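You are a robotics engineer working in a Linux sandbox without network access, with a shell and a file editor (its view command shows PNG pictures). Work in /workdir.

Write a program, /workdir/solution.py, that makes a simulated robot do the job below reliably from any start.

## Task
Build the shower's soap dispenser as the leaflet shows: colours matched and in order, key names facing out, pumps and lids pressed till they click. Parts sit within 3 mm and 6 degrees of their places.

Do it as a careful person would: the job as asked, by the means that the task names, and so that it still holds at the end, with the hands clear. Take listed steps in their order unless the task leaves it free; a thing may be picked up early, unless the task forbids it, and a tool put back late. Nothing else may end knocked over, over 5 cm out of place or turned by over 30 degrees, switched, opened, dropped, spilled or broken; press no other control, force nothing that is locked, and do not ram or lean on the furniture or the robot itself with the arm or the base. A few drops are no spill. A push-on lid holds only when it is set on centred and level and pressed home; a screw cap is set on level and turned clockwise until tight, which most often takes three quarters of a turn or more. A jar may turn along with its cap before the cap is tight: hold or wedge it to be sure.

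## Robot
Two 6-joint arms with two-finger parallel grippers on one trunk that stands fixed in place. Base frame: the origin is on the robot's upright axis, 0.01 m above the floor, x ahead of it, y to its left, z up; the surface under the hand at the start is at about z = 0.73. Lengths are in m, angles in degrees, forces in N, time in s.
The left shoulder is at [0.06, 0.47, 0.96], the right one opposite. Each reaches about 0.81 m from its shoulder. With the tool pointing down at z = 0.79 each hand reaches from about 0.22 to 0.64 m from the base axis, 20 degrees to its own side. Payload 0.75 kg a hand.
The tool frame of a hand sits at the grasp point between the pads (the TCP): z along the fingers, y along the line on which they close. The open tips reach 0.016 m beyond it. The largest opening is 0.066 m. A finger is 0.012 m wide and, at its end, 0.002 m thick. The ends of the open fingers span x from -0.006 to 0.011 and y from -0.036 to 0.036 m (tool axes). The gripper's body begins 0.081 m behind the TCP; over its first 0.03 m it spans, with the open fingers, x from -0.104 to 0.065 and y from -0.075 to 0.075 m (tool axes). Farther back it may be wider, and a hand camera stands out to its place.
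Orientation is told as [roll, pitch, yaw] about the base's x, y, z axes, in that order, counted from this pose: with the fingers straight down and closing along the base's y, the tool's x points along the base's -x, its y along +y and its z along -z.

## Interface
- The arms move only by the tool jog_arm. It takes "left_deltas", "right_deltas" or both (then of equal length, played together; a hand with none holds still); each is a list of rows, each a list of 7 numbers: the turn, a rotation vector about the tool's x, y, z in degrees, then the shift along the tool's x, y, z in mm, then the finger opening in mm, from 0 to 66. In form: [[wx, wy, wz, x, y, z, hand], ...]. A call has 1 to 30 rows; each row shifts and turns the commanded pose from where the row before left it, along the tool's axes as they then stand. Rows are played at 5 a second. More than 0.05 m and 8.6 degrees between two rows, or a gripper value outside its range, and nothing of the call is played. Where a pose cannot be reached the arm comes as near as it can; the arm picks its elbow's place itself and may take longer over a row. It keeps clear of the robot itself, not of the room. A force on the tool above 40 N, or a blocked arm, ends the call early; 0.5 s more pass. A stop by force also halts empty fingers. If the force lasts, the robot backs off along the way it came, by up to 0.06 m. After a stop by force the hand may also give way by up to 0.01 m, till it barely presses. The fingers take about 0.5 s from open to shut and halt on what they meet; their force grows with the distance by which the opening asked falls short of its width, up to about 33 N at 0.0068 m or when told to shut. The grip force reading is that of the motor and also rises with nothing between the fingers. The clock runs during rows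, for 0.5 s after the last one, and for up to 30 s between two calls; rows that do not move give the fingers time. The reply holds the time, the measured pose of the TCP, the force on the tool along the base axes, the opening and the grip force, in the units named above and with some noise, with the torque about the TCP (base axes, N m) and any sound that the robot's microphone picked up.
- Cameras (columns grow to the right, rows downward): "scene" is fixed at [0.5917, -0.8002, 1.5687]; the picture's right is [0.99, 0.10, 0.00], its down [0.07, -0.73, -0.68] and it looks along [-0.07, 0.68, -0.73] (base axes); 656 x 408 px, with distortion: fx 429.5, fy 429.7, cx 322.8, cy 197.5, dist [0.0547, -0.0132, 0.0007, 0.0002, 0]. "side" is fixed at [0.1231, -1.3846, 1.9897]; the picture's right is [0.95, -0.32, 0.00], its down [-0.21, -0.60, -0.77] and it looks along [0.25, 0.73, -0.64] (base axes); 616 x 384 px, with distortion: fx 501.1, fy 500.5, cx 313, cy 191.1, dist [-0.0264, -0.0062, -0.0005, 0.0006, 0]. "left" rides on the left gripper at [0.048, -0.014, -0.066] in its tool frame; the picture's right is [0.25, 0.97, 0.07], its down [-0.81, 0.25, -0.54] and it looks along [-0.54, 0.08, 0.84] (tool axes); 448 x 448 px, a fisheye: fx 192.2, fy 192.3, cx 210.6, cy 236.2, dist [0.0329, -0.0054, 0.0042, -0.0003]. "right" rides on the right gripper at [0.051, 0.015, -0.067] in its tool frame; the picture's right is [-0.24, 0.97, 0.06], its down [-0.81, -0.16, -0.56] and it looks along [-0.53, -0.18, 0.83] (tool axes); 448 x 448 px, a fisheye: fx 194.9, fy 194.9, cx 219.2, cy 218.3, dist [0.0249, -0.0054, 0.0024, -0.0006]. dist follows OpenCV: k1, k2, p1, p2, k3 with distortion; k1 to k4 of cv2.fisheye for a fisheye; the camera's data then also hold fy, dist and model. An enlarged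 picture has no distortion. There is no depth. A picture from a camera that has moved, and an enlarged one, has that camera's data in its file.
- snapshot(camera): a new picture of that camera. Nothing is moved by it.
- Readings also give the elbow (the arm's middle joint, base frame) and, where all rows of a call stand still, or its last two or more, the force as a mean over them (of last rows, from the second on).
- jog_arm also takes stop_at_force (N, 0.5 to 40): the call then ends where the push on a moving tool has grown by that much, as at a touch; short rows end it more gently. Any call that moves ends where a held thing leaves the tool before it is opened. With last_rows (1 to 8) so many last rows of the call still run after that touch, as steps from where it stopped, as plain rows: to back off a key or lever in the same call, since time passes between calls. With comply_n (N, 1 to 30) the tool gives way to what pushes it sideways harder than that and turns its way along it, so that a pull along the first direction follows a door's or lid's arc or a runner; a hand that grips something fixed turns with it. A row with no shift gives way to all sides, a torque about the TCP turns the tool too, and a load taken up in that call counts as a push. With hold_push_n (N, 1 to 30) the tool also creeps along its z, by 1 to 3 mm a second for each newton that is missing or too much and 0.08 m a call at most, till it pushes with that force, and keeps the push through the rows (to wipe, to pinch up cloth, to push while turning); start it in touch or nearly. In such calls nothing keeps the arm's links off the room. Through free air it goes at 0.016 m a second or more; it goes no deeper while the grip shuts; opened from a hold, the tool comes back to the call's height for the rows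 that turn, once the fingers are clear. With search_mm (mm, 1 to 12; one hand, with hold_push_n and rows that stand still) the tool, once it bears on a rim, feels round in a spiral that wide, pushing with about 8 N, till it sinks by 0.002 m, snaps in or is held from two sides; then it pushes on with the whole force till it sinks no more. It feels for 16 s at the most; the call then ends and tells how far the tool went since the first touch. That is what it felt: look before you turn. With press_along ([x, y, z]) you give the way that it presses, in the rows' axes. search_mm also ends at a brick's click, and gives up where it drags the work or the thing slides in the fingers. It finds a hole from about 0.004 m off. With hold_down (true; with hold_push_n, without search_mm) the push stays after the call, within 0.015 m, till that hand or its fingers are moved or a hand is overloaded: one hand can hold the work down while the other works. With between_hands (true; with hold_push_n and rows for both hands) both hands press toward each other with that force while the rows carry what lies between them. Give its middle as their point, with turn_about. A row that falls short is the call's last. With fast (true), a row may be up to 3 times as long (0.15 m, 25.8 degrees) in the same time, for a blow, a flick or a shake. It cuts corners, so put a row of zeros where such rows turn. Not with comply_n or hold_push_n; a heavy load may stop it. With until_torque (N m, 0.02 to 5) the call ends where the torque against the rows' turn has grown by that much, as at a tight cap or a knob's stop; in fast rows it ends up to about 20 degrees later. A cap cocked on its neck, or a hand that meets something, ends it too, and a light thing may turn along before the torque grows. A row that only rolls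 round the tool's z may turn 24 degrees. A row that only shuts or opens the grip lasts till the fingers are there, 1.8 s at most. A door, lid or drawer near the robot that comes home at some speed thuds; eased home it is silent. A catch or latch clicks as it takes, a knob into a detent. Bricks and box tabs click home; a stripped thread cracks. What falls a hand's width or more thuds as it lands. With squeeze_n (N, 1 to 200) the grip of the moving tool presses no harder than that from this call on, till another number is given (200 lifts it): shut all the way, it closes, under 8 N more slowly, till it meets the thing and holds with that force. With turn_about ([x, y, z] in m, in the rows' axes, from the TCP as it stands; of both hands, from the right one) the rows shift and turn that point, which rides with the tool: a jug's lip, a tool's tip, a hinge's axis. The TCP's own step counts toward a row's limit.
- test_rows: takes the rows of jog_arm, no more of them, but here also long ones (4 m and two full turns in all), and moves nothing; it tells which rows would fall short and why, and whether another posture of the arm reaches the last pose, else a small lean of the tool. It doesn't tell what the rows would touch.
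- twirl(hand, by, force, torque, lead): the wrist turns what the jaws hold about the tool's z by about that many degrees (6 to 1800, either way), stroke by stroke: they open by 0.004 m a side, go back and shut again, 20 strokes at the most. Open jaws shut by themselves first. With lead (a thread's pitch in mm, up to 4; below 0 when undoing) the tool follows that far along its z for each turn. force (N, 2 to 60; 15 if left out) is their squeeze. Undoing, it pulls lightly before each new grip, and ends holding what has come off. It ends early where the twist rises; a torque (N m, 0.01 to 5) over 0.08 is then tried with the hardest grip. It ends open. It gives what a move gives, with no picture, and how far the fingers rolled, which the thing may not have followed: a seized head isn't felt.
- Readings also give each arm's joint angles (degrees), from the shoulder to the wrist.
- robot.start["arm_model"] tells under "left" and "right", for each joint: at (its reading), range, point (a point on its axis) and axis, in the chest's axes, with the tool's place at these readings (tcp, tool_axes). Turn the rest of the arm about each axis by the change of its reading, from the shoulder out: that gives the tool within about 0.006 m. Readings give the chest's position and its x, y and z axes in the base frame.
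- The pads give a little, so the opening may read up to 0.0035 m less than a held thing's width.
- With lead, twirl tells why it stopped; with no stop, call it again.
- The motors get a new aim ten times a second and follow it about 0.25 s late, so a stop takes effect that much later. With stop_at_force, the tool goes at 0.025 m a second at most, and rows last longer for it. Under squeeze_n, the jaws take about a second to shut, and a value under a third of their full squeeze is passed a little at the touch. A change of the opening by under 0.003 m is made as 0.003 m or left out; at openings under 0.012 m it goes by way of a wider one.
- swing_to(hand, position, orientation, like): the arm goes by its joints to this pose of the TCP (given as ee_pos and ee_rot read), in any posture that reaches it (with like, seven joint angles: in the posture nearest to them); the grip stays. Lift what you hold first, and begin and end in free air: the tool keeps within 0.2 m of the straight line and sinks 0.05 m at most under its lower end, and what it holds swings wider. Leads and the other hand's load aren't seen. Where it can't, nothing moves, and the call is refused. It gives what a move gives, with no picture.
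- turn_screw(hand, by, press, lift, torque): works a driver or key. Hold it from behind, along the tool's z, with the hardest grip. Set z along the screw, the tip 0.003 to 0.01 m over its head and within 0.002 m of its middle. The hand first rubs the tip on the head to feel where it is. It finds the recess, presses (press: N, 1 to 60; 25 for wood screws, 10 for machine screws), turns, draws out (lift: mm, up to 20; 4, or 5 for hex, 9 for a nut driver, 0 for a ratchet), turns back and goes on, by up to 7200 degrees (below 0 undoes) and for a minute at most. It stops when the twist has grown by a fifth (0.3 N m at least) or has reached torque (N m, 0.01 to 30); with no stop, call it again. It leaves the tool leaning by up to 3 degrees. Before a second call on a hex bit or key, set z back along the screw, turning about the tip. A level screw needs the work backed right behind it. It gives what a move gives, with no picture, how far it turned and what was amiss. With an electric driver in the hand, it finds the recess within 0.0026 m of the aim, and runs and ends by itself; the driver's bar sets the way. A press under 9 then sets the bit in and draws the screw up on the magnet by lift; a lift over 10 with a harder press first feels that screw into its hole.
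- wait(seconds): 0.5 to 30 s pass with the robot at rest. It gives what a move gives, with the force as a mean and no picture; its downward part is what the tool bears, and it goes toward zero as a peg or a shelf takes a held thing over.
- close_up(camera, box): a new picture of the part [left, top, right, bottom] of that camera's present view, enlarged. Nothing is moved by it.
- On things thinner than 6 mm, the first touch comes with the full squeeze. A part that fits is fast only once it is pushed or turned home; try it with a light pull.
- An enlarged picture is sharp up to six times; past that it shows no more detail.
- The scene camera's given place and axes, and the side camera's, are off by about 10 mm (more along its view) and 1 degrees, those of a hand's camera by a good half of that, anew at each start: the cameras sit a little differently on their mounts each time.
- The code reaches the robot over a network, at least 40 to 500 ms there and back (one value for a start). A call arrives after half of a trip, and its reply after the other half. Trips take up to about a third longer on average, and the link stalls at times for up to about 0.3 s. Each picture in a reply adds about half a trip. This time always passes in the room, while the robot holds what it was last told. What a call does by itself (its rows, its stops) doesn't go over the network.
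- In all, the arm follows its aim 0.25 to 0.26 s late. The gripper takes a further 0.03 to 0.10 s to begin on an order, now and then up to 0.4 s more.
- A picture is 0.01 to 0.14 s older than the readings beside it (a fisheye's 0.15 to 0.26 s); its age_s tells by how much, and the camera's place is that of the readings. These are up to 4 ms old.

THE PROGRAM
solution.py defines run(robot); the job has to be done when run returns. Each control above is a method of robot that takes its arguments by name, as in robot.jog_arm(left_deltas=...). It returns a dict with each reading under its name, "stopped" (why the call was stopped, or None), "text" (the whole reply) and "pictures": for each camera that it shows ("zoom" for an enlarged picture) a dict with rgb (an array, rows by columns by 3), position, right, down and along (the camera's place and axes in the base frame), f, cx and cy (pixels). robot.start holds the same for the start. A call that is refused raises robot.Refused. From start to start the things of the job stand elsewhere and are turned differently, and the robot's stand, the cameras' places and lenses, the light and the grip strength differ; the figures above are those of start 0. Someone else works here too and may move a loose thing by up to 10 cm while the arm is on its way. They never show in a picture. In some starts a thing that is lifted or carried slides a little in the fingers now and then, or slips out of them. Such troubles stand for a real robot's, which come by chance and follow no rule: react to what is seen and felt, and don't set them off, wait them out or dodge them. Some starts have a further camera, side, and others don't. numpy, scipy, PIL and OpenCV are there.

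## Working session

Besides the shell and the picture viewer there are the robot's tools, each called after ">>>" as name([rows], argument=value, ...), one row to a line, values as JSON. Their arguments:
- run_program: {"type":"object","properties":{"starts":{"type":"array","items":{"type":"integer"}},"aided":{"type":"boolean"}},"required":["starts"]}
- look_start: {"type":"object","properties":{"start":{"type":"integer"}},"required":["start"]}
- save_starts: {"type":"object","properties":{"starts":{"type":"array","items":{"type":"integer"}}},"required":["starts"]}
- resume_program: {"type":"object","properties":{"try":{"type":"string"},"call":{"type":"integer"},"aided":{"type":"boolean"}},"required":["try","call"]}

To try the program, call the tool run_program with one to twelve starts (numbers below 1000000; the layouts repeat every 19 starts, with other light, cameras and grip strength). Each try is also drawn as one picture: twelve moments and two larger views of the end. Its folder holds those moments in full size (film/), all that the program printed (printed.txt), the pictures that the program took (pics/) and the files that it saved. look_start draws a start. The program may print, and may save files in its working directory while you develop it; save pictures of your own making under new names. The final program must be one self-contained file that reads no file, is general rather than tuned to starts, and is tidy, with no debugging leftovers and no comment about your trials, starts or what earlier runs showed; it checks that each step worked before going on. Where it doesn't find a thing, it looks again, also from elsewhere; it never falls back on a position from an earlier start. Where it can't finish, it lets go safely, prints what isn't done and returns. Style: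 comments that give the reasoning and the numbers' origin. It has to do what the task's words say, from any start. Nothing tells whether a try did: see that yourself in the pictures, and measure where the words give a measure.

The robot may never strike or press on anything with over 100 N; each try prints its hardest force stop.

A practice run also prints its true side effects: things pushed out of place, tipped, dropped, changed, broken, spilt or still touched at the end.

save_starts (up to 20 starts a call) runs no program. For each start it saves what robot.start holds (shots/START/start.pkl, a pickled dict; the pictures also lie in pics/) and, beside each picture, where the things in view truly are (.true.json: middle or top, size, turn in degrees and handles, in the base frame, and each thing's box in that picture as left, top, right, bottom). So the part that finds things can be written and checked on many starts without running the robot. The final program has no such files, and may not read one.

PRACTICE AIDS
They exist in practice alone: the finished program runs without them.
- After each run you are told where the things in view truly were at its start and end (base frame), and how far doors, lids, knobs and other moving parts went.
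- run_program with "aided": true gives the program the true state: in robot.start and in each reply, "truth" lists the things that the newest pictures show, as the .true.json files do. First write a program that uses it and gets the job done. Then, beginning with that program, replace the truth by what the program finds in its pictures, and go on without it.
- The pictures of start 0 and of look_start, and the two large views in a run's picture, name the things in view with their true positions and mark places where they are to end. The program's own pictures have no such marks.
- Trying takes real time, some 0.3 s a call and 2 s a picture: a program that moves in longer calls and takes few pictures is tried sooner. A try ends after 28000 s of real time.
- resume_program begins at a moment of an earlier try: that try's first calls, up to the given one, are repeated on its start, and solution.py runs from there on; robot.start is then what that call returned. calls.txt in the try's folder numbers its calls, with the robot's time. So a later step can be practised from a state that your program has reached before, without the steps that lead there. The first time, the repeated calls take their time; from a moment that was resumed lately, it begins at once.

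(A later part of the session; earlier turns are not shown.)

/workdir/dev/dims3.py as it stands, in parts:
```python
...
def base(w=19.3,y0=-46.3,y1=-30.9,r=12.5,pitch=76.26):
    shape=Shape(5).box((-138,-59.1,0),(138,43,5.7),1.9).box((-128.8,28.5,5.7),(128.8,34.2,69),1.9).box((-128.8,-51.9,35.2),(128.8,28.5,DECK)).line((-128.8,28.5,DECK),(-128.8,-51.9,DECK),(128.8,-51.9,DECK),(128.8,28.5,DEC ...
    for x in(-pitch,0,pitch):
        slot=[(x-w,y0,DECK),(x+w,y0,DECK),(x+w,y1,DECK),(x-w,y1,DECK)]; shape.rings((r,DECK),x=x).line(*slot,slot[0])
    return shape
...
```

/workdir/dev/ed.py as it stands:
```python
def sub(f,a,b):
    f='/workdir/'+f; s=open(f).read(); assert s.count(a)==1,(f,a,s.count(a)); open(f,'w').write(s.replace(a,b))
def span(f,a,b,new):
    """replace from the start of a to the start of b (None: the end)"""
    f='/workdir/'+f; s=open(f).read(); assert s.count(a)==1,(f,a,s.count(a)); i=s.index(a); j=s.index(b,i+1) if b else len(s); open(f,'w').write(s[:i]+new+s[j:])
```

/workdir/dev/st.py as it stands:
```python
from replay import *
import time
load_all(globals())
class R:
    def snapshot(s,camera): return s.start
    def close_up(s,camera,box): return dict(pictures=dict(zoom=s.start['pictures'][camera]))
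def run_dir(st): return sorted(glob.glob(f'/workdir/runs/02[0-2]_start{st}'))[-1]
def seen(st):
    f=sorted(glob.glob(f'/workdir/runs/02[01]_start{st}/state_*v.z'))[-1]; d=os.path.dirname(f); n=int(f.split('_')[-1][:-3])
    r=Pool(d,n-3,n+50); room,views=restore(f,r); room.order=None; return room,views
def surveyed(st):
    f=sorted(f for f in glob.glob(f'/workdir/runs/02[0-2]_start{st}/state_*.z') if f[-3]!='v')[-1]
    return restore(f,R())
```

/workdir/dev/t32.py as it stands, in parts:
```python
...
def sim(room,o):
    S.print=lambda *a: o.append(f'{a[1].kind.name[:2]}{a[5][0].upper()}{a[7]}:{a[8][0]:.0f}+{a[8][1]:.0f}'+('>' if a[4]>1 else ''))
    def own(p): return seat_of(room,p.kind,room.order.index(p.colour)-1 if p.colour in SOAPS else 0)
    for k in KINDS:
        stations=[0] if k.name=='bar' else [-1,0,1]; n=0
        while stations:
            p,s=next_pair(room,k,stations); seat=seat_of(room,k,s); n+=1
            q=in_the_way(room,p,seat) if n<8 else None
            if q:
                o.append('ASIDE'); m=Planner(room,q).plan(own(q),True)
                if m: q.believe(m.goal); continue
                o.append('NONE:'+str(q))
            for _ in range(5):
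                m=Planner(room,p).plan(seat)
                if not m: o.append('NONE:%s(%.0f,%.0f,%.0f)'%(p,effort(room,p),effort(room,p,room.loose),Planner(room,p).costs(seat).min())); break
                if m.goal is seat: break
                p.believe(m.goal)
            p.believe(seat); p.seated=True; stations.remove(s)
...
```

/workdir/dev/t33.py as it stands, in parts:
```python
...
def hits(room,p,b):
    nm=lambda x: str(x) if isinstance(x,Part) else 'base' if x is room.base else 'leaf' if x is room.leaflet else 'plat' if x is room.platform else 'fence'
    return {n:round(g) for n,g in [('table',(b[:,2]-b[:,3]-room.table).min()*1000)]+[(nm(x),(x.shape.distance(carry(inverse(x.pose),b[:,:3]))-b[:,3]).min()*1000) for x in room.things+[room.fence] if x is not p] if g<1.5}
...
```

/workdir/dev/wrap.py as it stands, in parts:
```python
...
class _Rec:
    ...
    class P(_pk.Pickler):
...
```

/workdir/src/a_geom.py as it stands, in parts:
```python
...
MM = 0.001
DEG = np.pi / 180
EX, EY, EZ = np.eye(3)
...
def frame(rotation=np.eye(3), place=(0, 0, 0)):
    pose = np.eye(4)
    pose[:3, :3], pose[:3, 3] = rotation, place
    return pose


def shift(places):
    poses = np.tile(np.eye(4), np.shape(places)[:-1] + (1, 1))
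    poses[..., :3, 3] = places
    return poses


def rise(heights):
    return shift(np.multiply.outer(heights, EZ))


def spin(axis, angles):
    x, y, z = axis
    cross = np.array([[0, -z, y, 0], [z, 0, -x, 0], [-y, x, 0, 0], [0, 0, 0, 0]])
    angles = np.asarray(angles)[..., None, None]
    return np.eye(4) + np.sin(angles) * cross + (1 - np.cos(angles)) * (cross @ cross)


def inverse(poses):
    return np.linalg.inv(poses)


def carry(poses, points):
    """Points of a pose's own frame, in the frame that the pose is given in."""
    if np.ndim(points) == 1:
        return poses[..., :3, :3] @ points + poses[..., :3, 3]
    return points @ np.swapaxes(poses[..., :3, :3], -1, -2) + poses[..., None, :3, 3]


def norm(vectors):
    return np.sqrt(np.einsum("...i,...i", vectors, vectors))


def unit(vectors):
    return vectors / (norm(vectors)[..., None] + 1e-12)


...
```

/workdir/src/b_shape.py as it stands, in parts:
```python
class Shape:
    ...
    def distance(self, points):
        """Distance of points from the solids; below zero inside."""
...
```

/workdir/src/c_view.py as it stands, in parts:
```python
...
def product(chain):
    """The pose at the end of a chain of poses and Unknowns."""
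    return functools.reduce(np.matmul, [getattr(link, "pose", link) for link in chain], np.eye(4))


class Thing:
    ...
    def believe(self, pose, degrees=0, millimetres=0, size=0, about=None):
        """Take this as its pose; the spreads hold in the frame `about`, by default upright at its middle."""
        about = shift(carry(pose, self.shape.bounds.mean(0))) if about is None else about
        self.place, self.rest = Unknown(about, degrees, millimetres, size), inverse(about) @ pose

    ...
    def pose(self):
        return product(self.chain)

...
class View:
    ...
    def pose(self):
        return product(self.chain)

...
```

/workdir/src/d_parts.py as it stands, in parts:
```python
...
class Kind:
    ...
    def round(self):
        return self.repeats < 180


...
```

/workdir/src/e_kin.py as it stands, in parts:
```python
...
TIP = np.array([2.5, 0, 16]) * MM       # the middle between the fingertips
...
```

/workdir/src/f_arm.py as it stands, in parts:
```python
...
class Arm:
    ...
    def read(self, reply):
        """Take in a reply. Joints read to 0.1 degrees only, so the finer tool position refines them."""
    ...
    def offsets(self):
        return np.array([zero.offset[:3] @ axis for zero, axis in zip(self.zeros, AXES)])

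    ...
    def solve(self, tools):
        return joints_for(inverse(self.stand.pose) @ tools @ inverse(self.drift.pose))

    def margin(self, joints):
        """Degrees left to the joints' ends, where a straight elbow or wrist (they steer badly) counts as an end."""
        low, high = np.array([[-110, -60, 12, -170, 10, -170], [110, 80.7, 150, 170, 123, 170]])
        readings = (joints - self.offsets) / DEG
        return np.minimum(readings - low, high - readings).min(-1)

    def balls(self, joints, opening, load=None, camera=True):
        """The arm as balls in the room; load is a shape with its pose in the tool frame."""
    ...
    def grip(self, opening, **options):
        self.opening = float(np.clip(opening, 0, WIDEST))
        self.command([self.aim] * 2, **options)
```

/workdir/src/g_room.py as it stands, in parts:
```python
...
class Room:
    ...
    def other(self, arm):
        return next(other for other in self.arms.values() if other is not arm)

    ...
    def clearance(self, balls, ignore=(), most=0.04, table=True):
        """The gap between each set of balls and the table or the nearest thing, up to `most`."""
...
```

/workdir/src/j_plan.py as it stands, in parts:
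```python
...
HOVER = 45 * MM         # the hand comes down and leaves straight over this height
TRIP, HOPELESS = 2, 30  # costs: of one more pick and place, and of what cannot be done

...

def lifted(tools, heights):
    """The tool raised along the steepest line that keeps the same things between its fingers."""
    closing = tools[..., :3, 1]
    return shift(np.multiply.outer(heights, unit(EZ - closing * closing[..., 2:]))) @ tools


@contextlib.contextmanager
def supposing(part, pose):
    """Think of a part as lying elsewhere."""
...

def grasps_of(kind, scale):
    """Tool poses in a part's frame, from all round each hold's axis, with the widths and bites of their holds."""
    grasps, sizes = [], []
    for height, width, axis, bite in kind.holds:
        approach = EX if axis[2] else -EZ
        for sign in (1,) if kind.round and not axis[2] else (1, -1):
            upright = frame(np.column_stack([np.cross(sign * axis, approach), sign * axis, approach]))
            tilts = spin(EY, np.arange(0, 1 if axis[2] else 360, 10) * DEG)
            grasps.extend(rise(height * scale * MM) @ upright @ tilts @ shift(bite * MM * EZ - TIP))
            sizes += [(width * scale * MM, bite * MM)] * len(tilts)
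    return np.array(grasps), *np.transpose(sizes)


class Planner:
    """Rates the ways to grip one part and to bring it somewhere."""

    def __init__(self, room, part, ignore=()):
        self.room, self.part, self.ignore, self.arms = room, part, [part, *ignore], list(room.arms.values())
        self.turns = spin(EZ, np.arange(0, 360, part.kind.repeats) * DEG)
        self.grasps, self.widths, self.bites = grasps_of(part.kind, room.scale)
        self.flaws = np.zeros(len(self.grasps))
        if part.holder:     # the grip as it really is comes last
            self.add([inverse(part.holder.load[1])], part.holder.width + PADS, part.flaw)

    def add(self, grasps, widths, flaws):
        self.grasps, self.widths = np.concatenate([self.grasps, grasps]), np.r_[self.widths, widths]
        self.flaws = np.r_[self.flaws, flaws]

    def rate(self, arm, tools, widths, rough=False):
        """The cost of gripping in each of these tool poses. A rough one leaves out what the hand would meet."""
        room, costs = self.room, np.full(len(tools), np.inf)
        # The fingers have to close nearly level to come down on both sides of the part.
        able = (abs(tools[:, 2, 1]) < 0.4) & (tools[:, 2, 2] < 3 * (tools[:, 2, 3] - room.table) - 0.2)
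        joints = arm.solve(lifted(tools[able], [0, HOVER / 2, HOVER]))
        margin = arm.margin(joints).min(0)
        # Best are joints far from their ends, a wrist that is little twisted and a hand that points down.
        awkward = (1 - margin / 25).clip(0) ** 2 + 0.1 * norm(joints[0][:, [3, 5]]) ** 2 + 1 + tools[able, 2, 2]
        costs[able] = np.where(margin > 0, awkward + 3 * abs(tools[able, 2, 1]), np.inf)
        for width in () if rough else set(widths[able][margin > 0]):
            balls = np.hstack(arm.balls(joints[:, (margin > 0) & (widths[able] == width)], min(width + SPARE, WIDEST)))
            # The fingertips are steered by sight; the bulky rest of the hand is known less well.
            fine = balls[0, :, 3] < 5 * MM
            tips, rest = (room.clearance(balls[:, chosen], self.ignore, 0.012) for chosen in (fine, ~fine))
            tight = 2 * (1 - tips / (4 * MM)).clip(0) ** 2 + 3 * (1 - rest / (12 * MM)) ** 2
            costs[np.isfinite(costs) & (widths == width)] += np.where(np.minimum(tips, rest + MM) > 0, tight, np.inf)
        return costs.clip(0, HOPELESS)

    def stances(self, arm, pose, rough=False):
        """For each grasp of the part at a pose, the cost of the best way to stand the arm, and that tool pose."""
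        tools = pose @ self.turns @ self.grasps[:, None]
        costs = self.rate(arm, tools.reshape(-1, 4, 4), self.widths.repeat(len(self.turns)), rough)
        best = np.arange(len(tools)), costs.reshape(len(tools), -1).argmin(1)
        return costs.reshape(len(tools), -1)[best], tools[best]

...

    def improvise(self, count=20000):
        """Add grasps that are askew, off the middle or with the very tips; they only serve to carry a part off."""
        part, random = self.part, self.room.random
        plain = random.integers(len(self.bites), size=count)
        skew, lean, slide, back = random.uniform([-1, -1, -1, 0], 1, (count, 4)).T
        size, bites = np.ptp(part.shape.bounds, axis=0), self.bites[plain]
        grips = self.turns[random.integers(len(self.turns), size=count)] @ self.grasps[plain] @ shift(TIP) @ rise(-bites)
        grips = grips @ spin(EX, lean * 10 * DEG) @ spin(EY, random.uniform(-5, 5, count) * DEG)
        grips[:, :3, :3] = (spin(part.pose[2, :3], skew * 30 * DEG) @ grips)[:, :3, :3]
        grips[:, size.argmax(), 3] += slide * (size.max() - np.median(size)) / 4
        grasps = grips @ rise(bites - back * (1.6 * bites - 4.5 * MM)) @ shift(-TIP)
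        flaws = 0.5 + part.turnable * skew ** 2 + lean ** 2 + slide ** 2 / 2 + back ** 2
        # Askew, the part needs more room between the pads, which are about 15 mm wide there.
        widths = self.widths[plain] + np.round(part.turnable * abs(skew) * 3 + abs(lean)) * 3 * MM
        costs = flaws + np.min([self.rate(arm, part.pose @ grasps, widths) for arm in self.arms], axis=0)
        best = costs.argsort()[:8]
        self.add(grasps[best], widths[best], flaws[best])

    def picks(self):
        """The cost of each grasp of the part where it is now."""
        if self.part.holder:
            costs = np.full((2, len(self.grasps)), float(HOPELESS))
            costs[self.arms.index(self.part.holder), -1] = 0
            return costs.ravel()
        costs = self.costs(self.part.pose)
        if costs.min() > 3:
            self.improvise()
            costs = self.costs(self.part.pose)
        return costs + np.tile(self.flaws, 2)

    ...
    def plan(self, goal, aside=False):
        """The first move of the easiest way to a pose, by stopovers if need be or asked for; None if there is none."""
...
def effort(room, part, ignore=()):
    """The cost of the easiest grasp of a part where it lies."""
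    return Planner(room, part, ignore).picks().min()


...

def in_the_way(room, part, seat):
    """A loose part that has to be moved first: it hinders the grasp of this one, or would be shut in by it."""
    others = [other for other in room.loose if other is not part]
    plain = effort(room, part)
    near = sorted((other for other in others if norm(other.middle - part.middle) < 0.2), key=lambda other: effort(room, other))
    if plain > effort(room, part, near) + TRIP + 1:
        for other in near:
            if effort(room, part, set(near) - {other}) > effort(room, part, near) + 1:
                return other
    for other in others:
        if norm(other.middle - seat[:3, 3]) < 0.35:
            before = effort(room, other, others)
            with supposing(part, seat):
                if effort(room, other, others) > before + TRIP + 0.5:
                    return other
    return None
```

```bash
cd /workdir && cat > /tmp/t.py <<'EOF'
import sys; sys.path.insert(0,'/workdir/dev')
from t33 import *
from scipy.optimize import differential_evolution as de
for st,name,xy,holds in ((16,'pump',(-.017,.073),[(26,42)]),(8,'pump',(.059,.142),[(26,42)]),(9,'pump',(-.068,.089),[(26,42)]),(0,'pump',(.163,.106),[(26,42)]),(0,'strainer',(.087,.12),[(31.7,12.2),(20,48.6)])):
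    room=surveyed(st); p=min(room.parts,key=lambda p:norm(carry(inverse(room.base.pose),p.middle)[:2]-xy))
    for arm in room.arms.values():
      d=norm((p.middle-arm.shoulder[:3,3])[:2])
      if d>.78: continue
      for h,w in holds:
       for cz in (.4,.7):
        c=carry(p.pose,h*MM*EZ)
        def tools(x):
            return shift(c)@spin(EZ,x[0])@spin(EY,np.pi-x[1])@spin(EZ,x[2])@shift(np.c_[x[4],0*x[3],x[3]]-TIP)
        def f(x):
            T=tools(x); J=arm.solve(T); m=arm.margin(J); b=arm.balls(J,(w+10)*MM)
            return -np.minimum.reduce([room.clearance(b,room.loose,.01)/MM,m*3,(cz-abs(T[:,2,1]))*100])
        az=np.arctan2(*(p.middle-arm.shoulder[:3,3])[1::-1])
        r=de(f,[(az-1.5,az+1.5),(0,1.4),(-np.pi,np.pi),(0,.008),(-.004,.004)],vectorized=True,updating='deferred',popsize=60,maxiter=60,polish=False,seed=1)
        T=tools(r.x[:,None])[0]; J=arm.solve(T)
        P(st,name,arm.side,'d%.3f'%d,'off',(arm.offsets[1:3]/DEG).round(1),'w',w,'best',round(-r.fun,1),'az,tilt,roll',((r.x[:3]-[az,0,0])/DEG).round(),'cz',T[2,1].round(2),'c.axis',abs(T[:3,1]@p.pose[:3,2]).round(2),(J/DEG).round(),hits(room,p,arm.balls(J,(w+10)*MM)))
EOF
python3 /tmp/t.py
```

```text
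16 pump left d0.638 off [-0.4  0.2] w 42 best 9.3 az,tilt,roll [-31.  15. -54.] cz -0.21 c.axis 0.96 [-37.  77.  23.  -9.  67. -18.] {}
16 pump left d0.638 off [-0.4  0.2] w 42 best 9.3 az,tilt,roll [-31.  15. -54.] cz -0.21 c.axis 0.96 [-37.  77.  23.  -9.  67. -18.] {}
16 pump right d0.723 off [-0.2 -0.2] w 42 best -6.7 az,tilt,roll [18. 41. 45.] cz 0.47 c.axis 0.71 [43. 83. 20. 23. 40.  9.] {'base': -7}
16 pump right d0.723 off [-0.2 -0.2] w 42 best 1.0 az,tilt,roll [19. 45. 60.] cz 0.61 c.axis 0.72 [42. 80. 28. 32. 34. 14.] {'table': 1, 'base': 1}
8 pump right d0.732 off [-0.7 -0. ] w 42 best 5.5 az,tilt,roll [15. 53. 19.] cz 0.27 c.axis 0.79 [ 28.  78.  36.  48.  21. -39.] {}
8 pump right d0.732 off [-0.7 -0. ] w 42 best 5.5 az,tilt,roll [15. 53. 19.] cz 0.27 c.axis 0.79 [ 28.  78.  36.  48.  21. -39.] {}
9 pump left d0.704 off [-0.1 -0.1] w 42 best 2.6 az,tilt,roll [-23.  38. -37.] cz -0.37 c.axis 0.43 [-34.  80.  27. -26.  42.   6.] {}
9 pump left d0.704 off [-0.1 -0.1] w 42 best 4.9 az,tilt,roll [-25.  40. -46.] cz -0.46 c.axis 0.5 [-33.  79.  29. -30.  40.   2.] {}
9 pump right d0.741 off [-0.5 -0.2] w 42 best -6.8 az,tilt,roll [ 1. 46. 41.] cz 0.47 c.axis 0.84 [41. 83. 24.  3. 27. 36.] {'base': -7, 'orange tank': -32}
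9 pump right d0.741 off [-0.5 -0.2] w 42 best -6.3 az,tilt,roll [ 4. 47. 43.] cz 0.49 c.axis 0.83 [41. 82. 24.  8. 27. 31.] {'base': -6, 'orange tank': -33}
0 pump right d0.693 off [-0.5 -0.7] w 42 best 10.0 az,tilt,roll [28. 49.  1.] cz 0.02 c.axis 0.98 [ 21.  75.  43.  59.  31. -79.] {'grey pump': -6}
0 pump right d0.693 off [-0.5 -0.7] w 42 best 10.0 az,tilt,roll [  28.   41. -174.] cz -0.06 c.axis 0.96 [ 22.  76.  36.  37.  38. 127.] {}
0 strainer right d0.728 off [-0.5 -0.7] w 12.2 best 3.7 az,tilt,roll [  18.   47. -163.] cz -0.22 c.axis 0.22 [ 29.  79.  30.  33.  30. 152.] {'grey pump': 0}
0 strainer right d0.728 off [-0.5 -0.7] w 12.2 best 5.1 az,tilt,roll [14. 46. 64.] cz 0.65 c.axis 0.65 [30. 78. 31. 29. 27. 24.] {}
0 strainer right d0.728 off [-0.5 -0.7] w 48.6 best -0.9 az,tilt,roll [  14.   45. -168.] cz -0.14 c.axis 0.15 [ 30.  80.  29.  26.  30. 156.] {'base': -1, 'grey pump': -2}
0 strainer right d0.728 off [-0.5 -0.7] w 48.6 best -1.5 az,tilt,roll [11. 44. 66.] cz 0.63 c.axis 0.63 [31. 81. 28. 21. 29. 36.] {'table': -1, 'base': -2, 'grey pump': -9}
```

```bash
cd /workdir && cat > /tmp/e.py <<'EOF'
exec(open('/workdir/dev/ed.py').read())
span('src/j_plan.py','def grasps_of','class Planner:','''def grasps_of(kind, scale):
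    """Tool poses in a part's frame, from all round each hold's axis, and the widths that they grip."""
    grasps, widths = [], []
    for height, width, axis, bite in kind.holds:
        approach = EX if axis[2] else -EZ
        for sign in (1,) if kind.round and not axis[2] else (1, -1):
            upright = frame(np.column_stack([np.cross(sign * axis, approach), sign * axis, approach]))
            tilts = spin(EY, np.arange(0, 1 if axis[2] else 360, 10) * DEG)
            grasps.extend(rise(height * scale * MM) @ upright @ tilts @ shift(bite * MM * EZ - TIP))
            widths += [width * scale * MM] * len(tilts)
    return np.array(grasps), np.array(widths)


''')
sub('src/j_plan.py','self.grasps, self.widths, self.bites = grasps_of','self.grasps, self.widths = grasps_of')
span('src/j_plan.py','    def improvise(','    def picks(','''    def improvise(self, height, width, axis, bite):
        """Add grasps of a hold that are askew, off its middle or with the very tips; they only serve for carrying."""
        part, size = self.part, np.ptp(self.part.shape.bounds, axis=0)
        yaw, lean, tilt, slide, back = self.room.random.uniform([-1, -1, -1, -1, 0], 1, (50000, 5)).T
        grips = spin(EZ, yaw * np.pi) @ spin(EX, lean * 25 * DEG) @ spin(EY, np.pi + tilt * 80 * DEG)
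        grips = rise(height * self.room.scale * MM) @ frame(part.pose[:3, :3].T) @ grips
        grips[:, size.argmax(), 3] += slide * (size.max() - np.median(size)) / 4
        grasps = grips @ rise((bite - back * (1.6 * bite - 4.5)) * MM) @ shift(-TIP)
        askew = np.arccos(abs(grips[:, :3, 1] @ carry(self.turns, axis).T).max(1).clip(0, 1)) / (20 * DEG)
        flaws = 0.5 + askew ** 2 + slide ** 2 / 2 + back ** 2
        # Askew, the part needs more room between the pads, which are about 15 mm wide there.
        widths = (width * self.room.scale + 5 * np.round(askew)) * MM
        for arm in self.arms:
            rough = self.rate(arm, part.pose @ grasps, widths, rough=True)
            able = np.flatnonzero((rough < HOPELESS) & (askew < 2))[:1000]
            costs = flaws[able] + self.rate(arm, part.pose @ grasps[able], widths[able])
            best = able[costs.argsort()[:min(3, sum(costs < HOPELESS))]]
            self.add(grasps[best], widths[best], flaws[best])

''')
sub('src/j_plan.py','''            self.improvise()
''','''            for hold in self.part.kind.holds:
                self.improvise(*hold)
''')
sub('src/j_plan.py','abs(tools[:, 2, 1]) < 0.4','abs(tools[:, 2, 1]) < 0.43')
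EOF
python3 /tmp/e.py; seq 0 18 | xargs -P2 -n10 python3 dev/t33.py | cut -c1-80;  seq 0 18 | xargs -P2 -n10 python3 dev/t32.py > /tmp/a.txt; grep -E "NONE|ASIDE" /tmp/a.txt; awk '{print $1,$2,NF-2}' /tmp/a.txt | tr '\n' ';'
```

```text
0 grey strainer 5.5 d0.728 rel yaw 146 base [0.087 0.12 ] r ik[5,6,7,29,30,31] {
0 green key 2.8 d0.719 rel yaw 127 base [0.256 0.15 ] 
8 grey pump 6.9 d0.732 rel yaw 128 base [0.059 0.142] 
8 green tank 3.5 d0.763 rel yaw 36 base [-0.043  0.133] 
9 grey pump 30.0 d0.704 rel yaw 160 base [-0.068  0.089] l ik[12,13,14,15,16,20,
13 grey pump 3.1 d0.671 rel yaw 128 base [0.164 0.115] l ik[10,11,12,13,14,15,21
16 grey pump 4.4 d0.638 rel yaw 122 base [-0.017  0.073] l ik[2,3,4,5,6,7,8,9,26
17 grey pump 3.1 d0.600 rel yaw 136 base [0.005 0.063] l ik[1,2,3,4,5,6,7,8,9,10
18 grey pump 3.7 d0.713 rel yaw 144 base [0.113 0.14 ] l ik[3,4,5,6,30,31,32,33]
0 96s puR41:2+0> puR31:0+2 puR37:1+0> puR31:0+2 puL31:0+2 vaL4:1+1 vaR32:1+1 vaR34:0+0 keR142:0+0 keR149:3+1> keL142:0+1 keR142:0+0 taL31:1+1 taL33:1+0 taL31:1+1 NONE:grey strainer(30,30,0) stR32:1+0 stL34:0+0 liL31:2+1 liL33:1+1 liL34:0+0 baL72:3+1> baL32:1+0
9 29s puR31:0+1 puR31:0+1 NONE:grey pump(30,30,0) vaL33:1+0 vaR2:0+1 vaR34:0+0 keR73:0+1 keR142:0+0 keL142:1+0 taL33:0+1 taR33:1+0 taL34:0+0> taR35:0+0 stL33:0+0 stR33:0+0 stR35:0+0 liL34:0+1 liL32:1+1 liR35:0+0 baR33:1+0
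10 32s 22;11 27s 21;12 30s 20;0 96s 24;13 38s 25;1 32s 20;14 29s 23;2 72s 25;15 45s 23;3 33s 23;16 33s 22;4 27s 25;17 36s 22;5 23s 20;6 24s 21;18 57s 24;7 34s 24;8 36s 27;9 29s 21;
```

```bash
cd /workdir && cat > /tmp/e.py <<'EOF'
exec(open('/workdir/dev/ed.py').read())
sub('src/j_plan.py','''            costs[np.isfinite(costs) & (widths == width)] += np.where(np.minimum(tips, rest + MM) > 0, tight, np.inf)
        return costs.clip(0, HOPELESS)''','''            costs[np.isfinite(costs) & (widths == width)] += tight + HOPELESS * (np.minimum(tips, rest + MM) < 0)
        return costs''')
sub('src/j_plan.py','return costs.reshape(len(tools), -1)[best], tools[best]','return costs.reshape(len(tools), -1)[best].clip(0, HOPELESS), tools[best]')
span('src/j_plan.py','    def improvise(','    def picks(','''    def improvise(self, arm, height, width, axis, bite):
        """Add grasps of a hold that are askew, off its middle or with the very tips; they only serve for carrying."""
        part, random, size = self.part, self.room.random, np.ptp(self.part.shape.bounds, axis=0)
        tries = random.uniform(-1, 1, (20000, 5))
        for jitter in (0.08, 0.03, 0):      # each round varies the best of the round before
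            yaw, lean, tilt, slide, back = tries.T
            grips = spin(EZ, yaw * np.pi) @ spin(EX, lean * 25 * DEG) @ spin(EY, np.pi + tilt * 80 * DEG)
            grips = rise(height * self.room.scale * MM) @ frame(part.pose[:3, :3].T) @ grips
            grips[:, size.argmax(), 3] += slide * (size.max() - np.median(size)) / 4
            grasps = grips @ rise((bite - abs(back) * (1.6 * bite - 4.5)) * MM) @ shift(-TIP)
            askew = np.arccos(abs(grips[:, :3, 1] @ carry(self.turns, axis).T).max(1).clip(0, 1)) / (20 * DEG)
            flaws = np.where(askew < 2, 0.5 + askew ** 2 + slide ** 2 / 2 + back ** 2, np.inf)
            # Askew, the part needs more room between the pads, which are about 15 mm wide there.
            widths = (width * self.room.scale + 5 * np.round(askew)) * MM
            able = np.flatnonzero(flaws + self.rate(arm, part.pose @ grasps, widths, rough=True) < HOPELESS)[:250]
            costs = flaws[able] + self.rate(arm, part.pose @ grasps[able], widths[able])
            best = able[costs.argsort()]
            tries = random.normal(tries[best[:15]], jitter * np.array([0.6, 2, 1, 3, 3]), (100, len(best[:15]), 5))
            tries = tries.reshape(-1, 5).clip(-1, 1)
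        best = best[:sum(costs < HOPELESS):10][:3]
        self.add(grasps[best], widths[best], flaws[best])

''')
sub('src/j_plan.py','''        if costs.min() > 3:
            for hold in self.part.kind.holds:
                self.improvise(*hold)
''','''        if costs.min() > AWKWARD:
            for arm, hold in itertools.product(self.arms, self.part.kind.holds):
                self.improvise(arm, *hold)
''')
sub('src/j_plan.py','TRIP, HOPELESS = 2, 30  # costs: of one more pick and place, and of what cannot be done','''# Costs: of one more pick and place, of a grasp that is worth avoiding, and of what cannot be done.
TRIP, AWKWARD, HOPELESS = 2, 3, 30''')
sub('src/j_plan.py','''    """The cost of the easiest grasp of a part where it lies."""
    return Planner(room, part, ignore).picks().min()''','''    """The cost of the easiest plain grasp of a part where it lies."""
    return Planner(room, part, ignore).costs(part.pose).min()''')
span('src/j_plan.py','def in_the_way',None,'''def in_the_way(room, part, seat):
    """Loose parts to be moved first: those that hinder the grasp of this one, and those that it would shut in."""
    others = [other for other in room.loose if other is not part]
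    with supposing(part, seat):
        shut_in = [other for other in others
                   if norm(other.middle - part.middle) < 0.3 and effort(room, other, others) > AWKWARD]
    for hard in [part, *shut_in]:
        near = {other for other in room.loose if other is not hard and norm(other.middle - hard.middle) < 0.2}

        def cost(ignore):
            return Planner(room, hard, ignore).picks().min()

        plain = cost(())
        alone = cost(near) if plain > AWKWARD else plain
        if plain > alone + TRIP + 0.5:
            yield from [other for other in others if other in near and cost(near - {other}) > alone + 1]
        if hard is not part:
            yield hard
''')
span('dev/t32.py','            q=in_the_way','            for _ in range(5)','''            for q in in_the_way(room,p,seat):
                o.append('ASIDE'); m=Planner(room,q).plan(own(q),True)
                if m: q.believe(m.goal)
                else: o.append('NONE:'+str(q))
''')
EOF
python3 /tmp/e.py;  seq 0 18 | xargs -P2 -n10 python3 dev/t32.py > /tmp/a.txt; grep -E "NONE|ASIDE" /tmp/a.txt; awk '{print $1,$2,NF-2}' /tmp/a.txt | tr '\n' ';'
```

```text
0 21s ASIDE stR36:7+1> ASIDE baL72:2+1> ASIDE keR147:3+1> puR41:2+0> puR31:0+2 puR36:0+0> puR31:0+2 puL31:0+2 vaL4:1+1 vaR32:1+1 vaR34:0+0 keR142:0+0 keL142:0+1 keR142:0+0 taL31:1+1 taL33:1+0 taL31:1+1 stR34:0+0 stR32:1+0 stL34:0+0 liL31:2+1 liL33:1+1 liL34:0+0 baL68:1+0
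2 25s ASIDE baL73:2+0> puL25:1+0> puR31:0+1 puL36:0+0> puL31:0+1 puR6:1+2 vaR4:0+1 vaR32:1+1 vaR34:0+0 keR72:0+0> keL142:0+0 keR142:0+0 keR105:0+0> keL108:0+0 taL34:0+0 taL35:0+0 taL0:0+0 stR34:0+0 stL35:0+0 stL4:1+1 liL33:1+0 liL1:0+1 liR1:0+0> liL35:0+0 baL35:0+0
13 24s ASIDE puL41:3+0> puR5:1+1> puL34:0+1 puL31:0+1 puL31:1+1 vaL33:0+0 vaR34:0+0> vaL34:0+0 vaL0:0+0 keL3:1+0> keL142:0+0 keR72:0+0> keL143:0+0 keL73:0+1 taL35:0+0 taL0:0+0 taL0:0+0 stR35:0+0> stL35:0+0 stL34:0+0 stL35:0+0 liL33:1+1 liL33:0+1 liL35:0+0 baL0:0+0
15 26s puR30:0+1> puL33:0+1 puL5:1+1 puR36:0+0> puL5:1+2 vaL33:0+0 vaL34:0+0 vaL0:0+0 keL142:0+0 keL106:0+1 keR38:1+0> keL142:0+0 taL35:0+0 taL0:0+0 ASIDE liL32:1+1> taL34:0+0 stL0:0+0 stL33:0+0 stL35:0+0 liL0:0+0 liL0:0+0 liL1:0+0 baL1:0+0
16 20s ASIDE puL38:4+1> puR30:0+4 puL31:0+2 puR31:1+2 vaL33:1+0 vaR3:0+1 vaR33:0+0 keL142:1+0 keL109:1+0 keL33:0+0> keL142:0+0 taL31:1+1 taL31:1+1 taL35:0+0 stR34:0+0 stL35:0+0 stR32:1+0 liL33:1+0 liL35:0+0 liR0:0+0> liL35:0+0 baL2:0+1
17 20s ASIDE puL39:3+1> puL31:2+1 puL31:0+1 puR31:0+2 vaR4:0+1 vaL1:0+0 vaL34:0+0 keR74:0+1 keL75:0+1 keR0:0+0> keL108:0+0 taL34:0+0 taL0:0+0 taL0:0+0 stR34:0+0 stL34:0+0 stL0:0+0 liL33:0+1 liR32:1+1 liR0:0+0> liL33:0+1 baL35:0+0
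8 17s ASIDE puR38:6+1> ASIDE taL38:4+1> puR30:1+2 puR31:0+2 puR25:0+0> puR31:0+1 vaL33:0+1 vaR3:0+1 vaR33:1+0 keR36:0+0> keL141:0+1 keR107:0+0> keL142:0+0 keL141:1+0> keR142:1+0 taL31:1+1 taR31:1+1 taL6:1+2 stR32:0+0 stL3:0+1 stR33:1+0 liL32:1+1 liL33:1+1 liL32:1+1> liR34:0+0 baL0:0+0> baR40:2+2
18 24s ASIDE puL39:4+1> ASIDE keL147:3+1> puR25:0+0> puL31:0+2 puR37:0+0> puL5:1+2 puL0:0+0 vaL33:1+0 vaL1:0+0 vaL33:1+0 keL142:0+0 keR108:0+0> keL142:0+0 keL72:0+1 taL35:0+0 taL35:0+0 taL0:0+0 stR32:0+1 stL32:1+1 stL34:0+0 liL35:0+0 liL34:0+0 liL1:0+0 baL0:0+0
9 22s ASIDE NONE:grey pump puR31:0+1 ASIDE NONE:grey pump puR31:0+1 NONE:grey pump(30,30,0) vaL33:1+0 vaR2:0+1 vaR34:0+0 keR73:0+1 keR142:0+0 keL142:1+0 taL33:0+1 taR33:1+0 taL34:0+0> taR35:0+0 stL33:0+0 stR33:0+0 stR35:0+0 liL34:0+1 liL32:1+1 liR35:0+0 baR33:1+0
0 21s 27;10 23s 22;11 18s 21;1 20s 20;12 22s 20;2 25s 26;13 24s 26;3 22s 23;4 19s 25;14 21s 23;5 15s 20;15 26s 24;6 15s 21;16 20s 23;7 23s 24;17 20s 23;8 17s 29;18 24s 26;9 22s 27;
```

```bash
cd /workdir && cat > /tmp/t.py <<'EOF'
import sys; sys.path.insert(0,'/workdir/dev')
from t33 import *
room=surveyed(9); p=min(room.parts,key=lambda p:norm(carry(inverse(room.base.pose),p.middle)[:2]-(-.068,.089)))
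near=[q for q in room.loose if q is not p and norm(q.middle-p.middle)<.25]
for q in near: P(q,carry(inverse(room.base.pose),q.middle).round(3),norm(q.middle-p.middle).round(3))
for ig in ((),room.loose):
  for _ in range(3):
    pl=Planner(room,p,ig); c=pl.picks(); P(len(ig),c.min(),len(pl.grasps))
arm=room.arms['left']; az=np.arctan2(*(p.middle-arm.shoulder[:3,3])[1::-1])
for b in (0,3):
  T=shift(carry(p.pose,26*MM*EZ))@spin(EZ,az-23*DEG)@spin(EY,np.pi-38*DEG)@spin(EZ,-37*DEG)@shift(b*MM*EZ-TIP)
  for t in lifted(T,[0,.022,.045]):
    J=arm.solve(t); P(b,arm.margin(J).round(1),hits(room,p,arm.balls(J,.053)))
EOF
python3 /tmp/t.py
```

```text
green lid [-0.225 -0.051  0.015] 0.211
green tank [-0.288  0.098  0.046] 0.221
orange tank [0.007 0.083 0.046] 0.08
blue valve [0.15  0.067 0.012] 0.219
0 30.0 38
0 30.0 38
0 30.0 38
19 30.0 38
19 30.0 38
19 30.0 38
0 1.8 {'base': -1}
0 4.2 {'base': -5}
0 6.4 {'base': -8}
3 0.9 {'base': -2}
3 3.4 {'base': -3}
3 5.6 {'base': -6}
```

```bash
cd /workdir && cat >> /tmp/t.py <<'EOF'
for name,u in (('up',EZ),('axis',-T[:3,2]),('mix',unit(-T[:3,2]+(lifted(T,1)-T)[:3,3]))):
  for h in (.015,.03,.045):
    J=arm.solve(shift(u*h)@T); P(name,h,arm.margin(J).round(1),hits(room,p,arm.balls(J,.053)))
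b=arm.balls(arm.solve(lifted(T,.045)),.053); g=room.base.shape.distance(carry(inverse(room.base.pose),b[:,:3]))-b[:,3]
for i in g.argsort()[:4]: P((g[i]*1000).round(),(carry(inverse(lifted(T,.045)),b[i,:3])*1000).round(),(b[i,3]*1000).round(),(carry(inverse(room.base.pose),b[i,:3])*1000).round())
EOF
sed -i 's/range(3):/range(0):/' /tmp/t.py; python3 /tmp/t.py | tail -13
```

```text
up 0.015 2.7 {'base': 0}
up 0.03 4.2 {'base': 1}
up 0.045 5.7 {}
axis 0.015 5.1 {'base': -6}
axis 0.03 8.8 {'base': -13}
axis 0.045 12.2 {'base': -17}
mix 0.015 4.1 {'base': -4}
mix 0.03 6.9 {'base': -11}
mix 0.045 9.6 {'base': -17}
-6.0 [ 53. -21. -71.] 16.0 [-113.   14.  111.]
2.0 [ 41. -21. -81.] 13.0 [-116.   21.  124.]
10.0 [ 19. -41. -94.] 18.0 [-102.   28.  153.]
10.0 [ 30. -21. -90.] 10.0 [-119.   27.  137.]
```

```bash
cd /workdir && cat > /tmp/e.py <<'EOF'
exec(open('/workdir/dev/ed.py').read())
span('src/j_plan.py','def lifted','@contextlib','''def lifted(tools, heights):
    """The tool raised by these heights; where the fingers lean, they first slide off the part along its faces."""
    closing = tools[..., :3, 1]
    aside = -closing * [1, 1, 0] * closing[..., 2:]
    return shift(np.multiply.outer(heights, EZ + 0 * aside) + np.multiply.outer(np.minimum(heights, 0.015), aside)) @ tools


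''')
EOF
python3 /tmp/e.py; sed -i 's/range(0):/range(4):/' /tmp/t.py; python3 /tmp/t.py | head -12 | tail -8
```

```text
0 8.144423311917677 39
0 8.974717210772772 39
0 8.054561082783364 39
0 30.0 38
19 8.225514353673645 39
19 30.0 38
19 8.6233032778863 39
19 30.0 38
```

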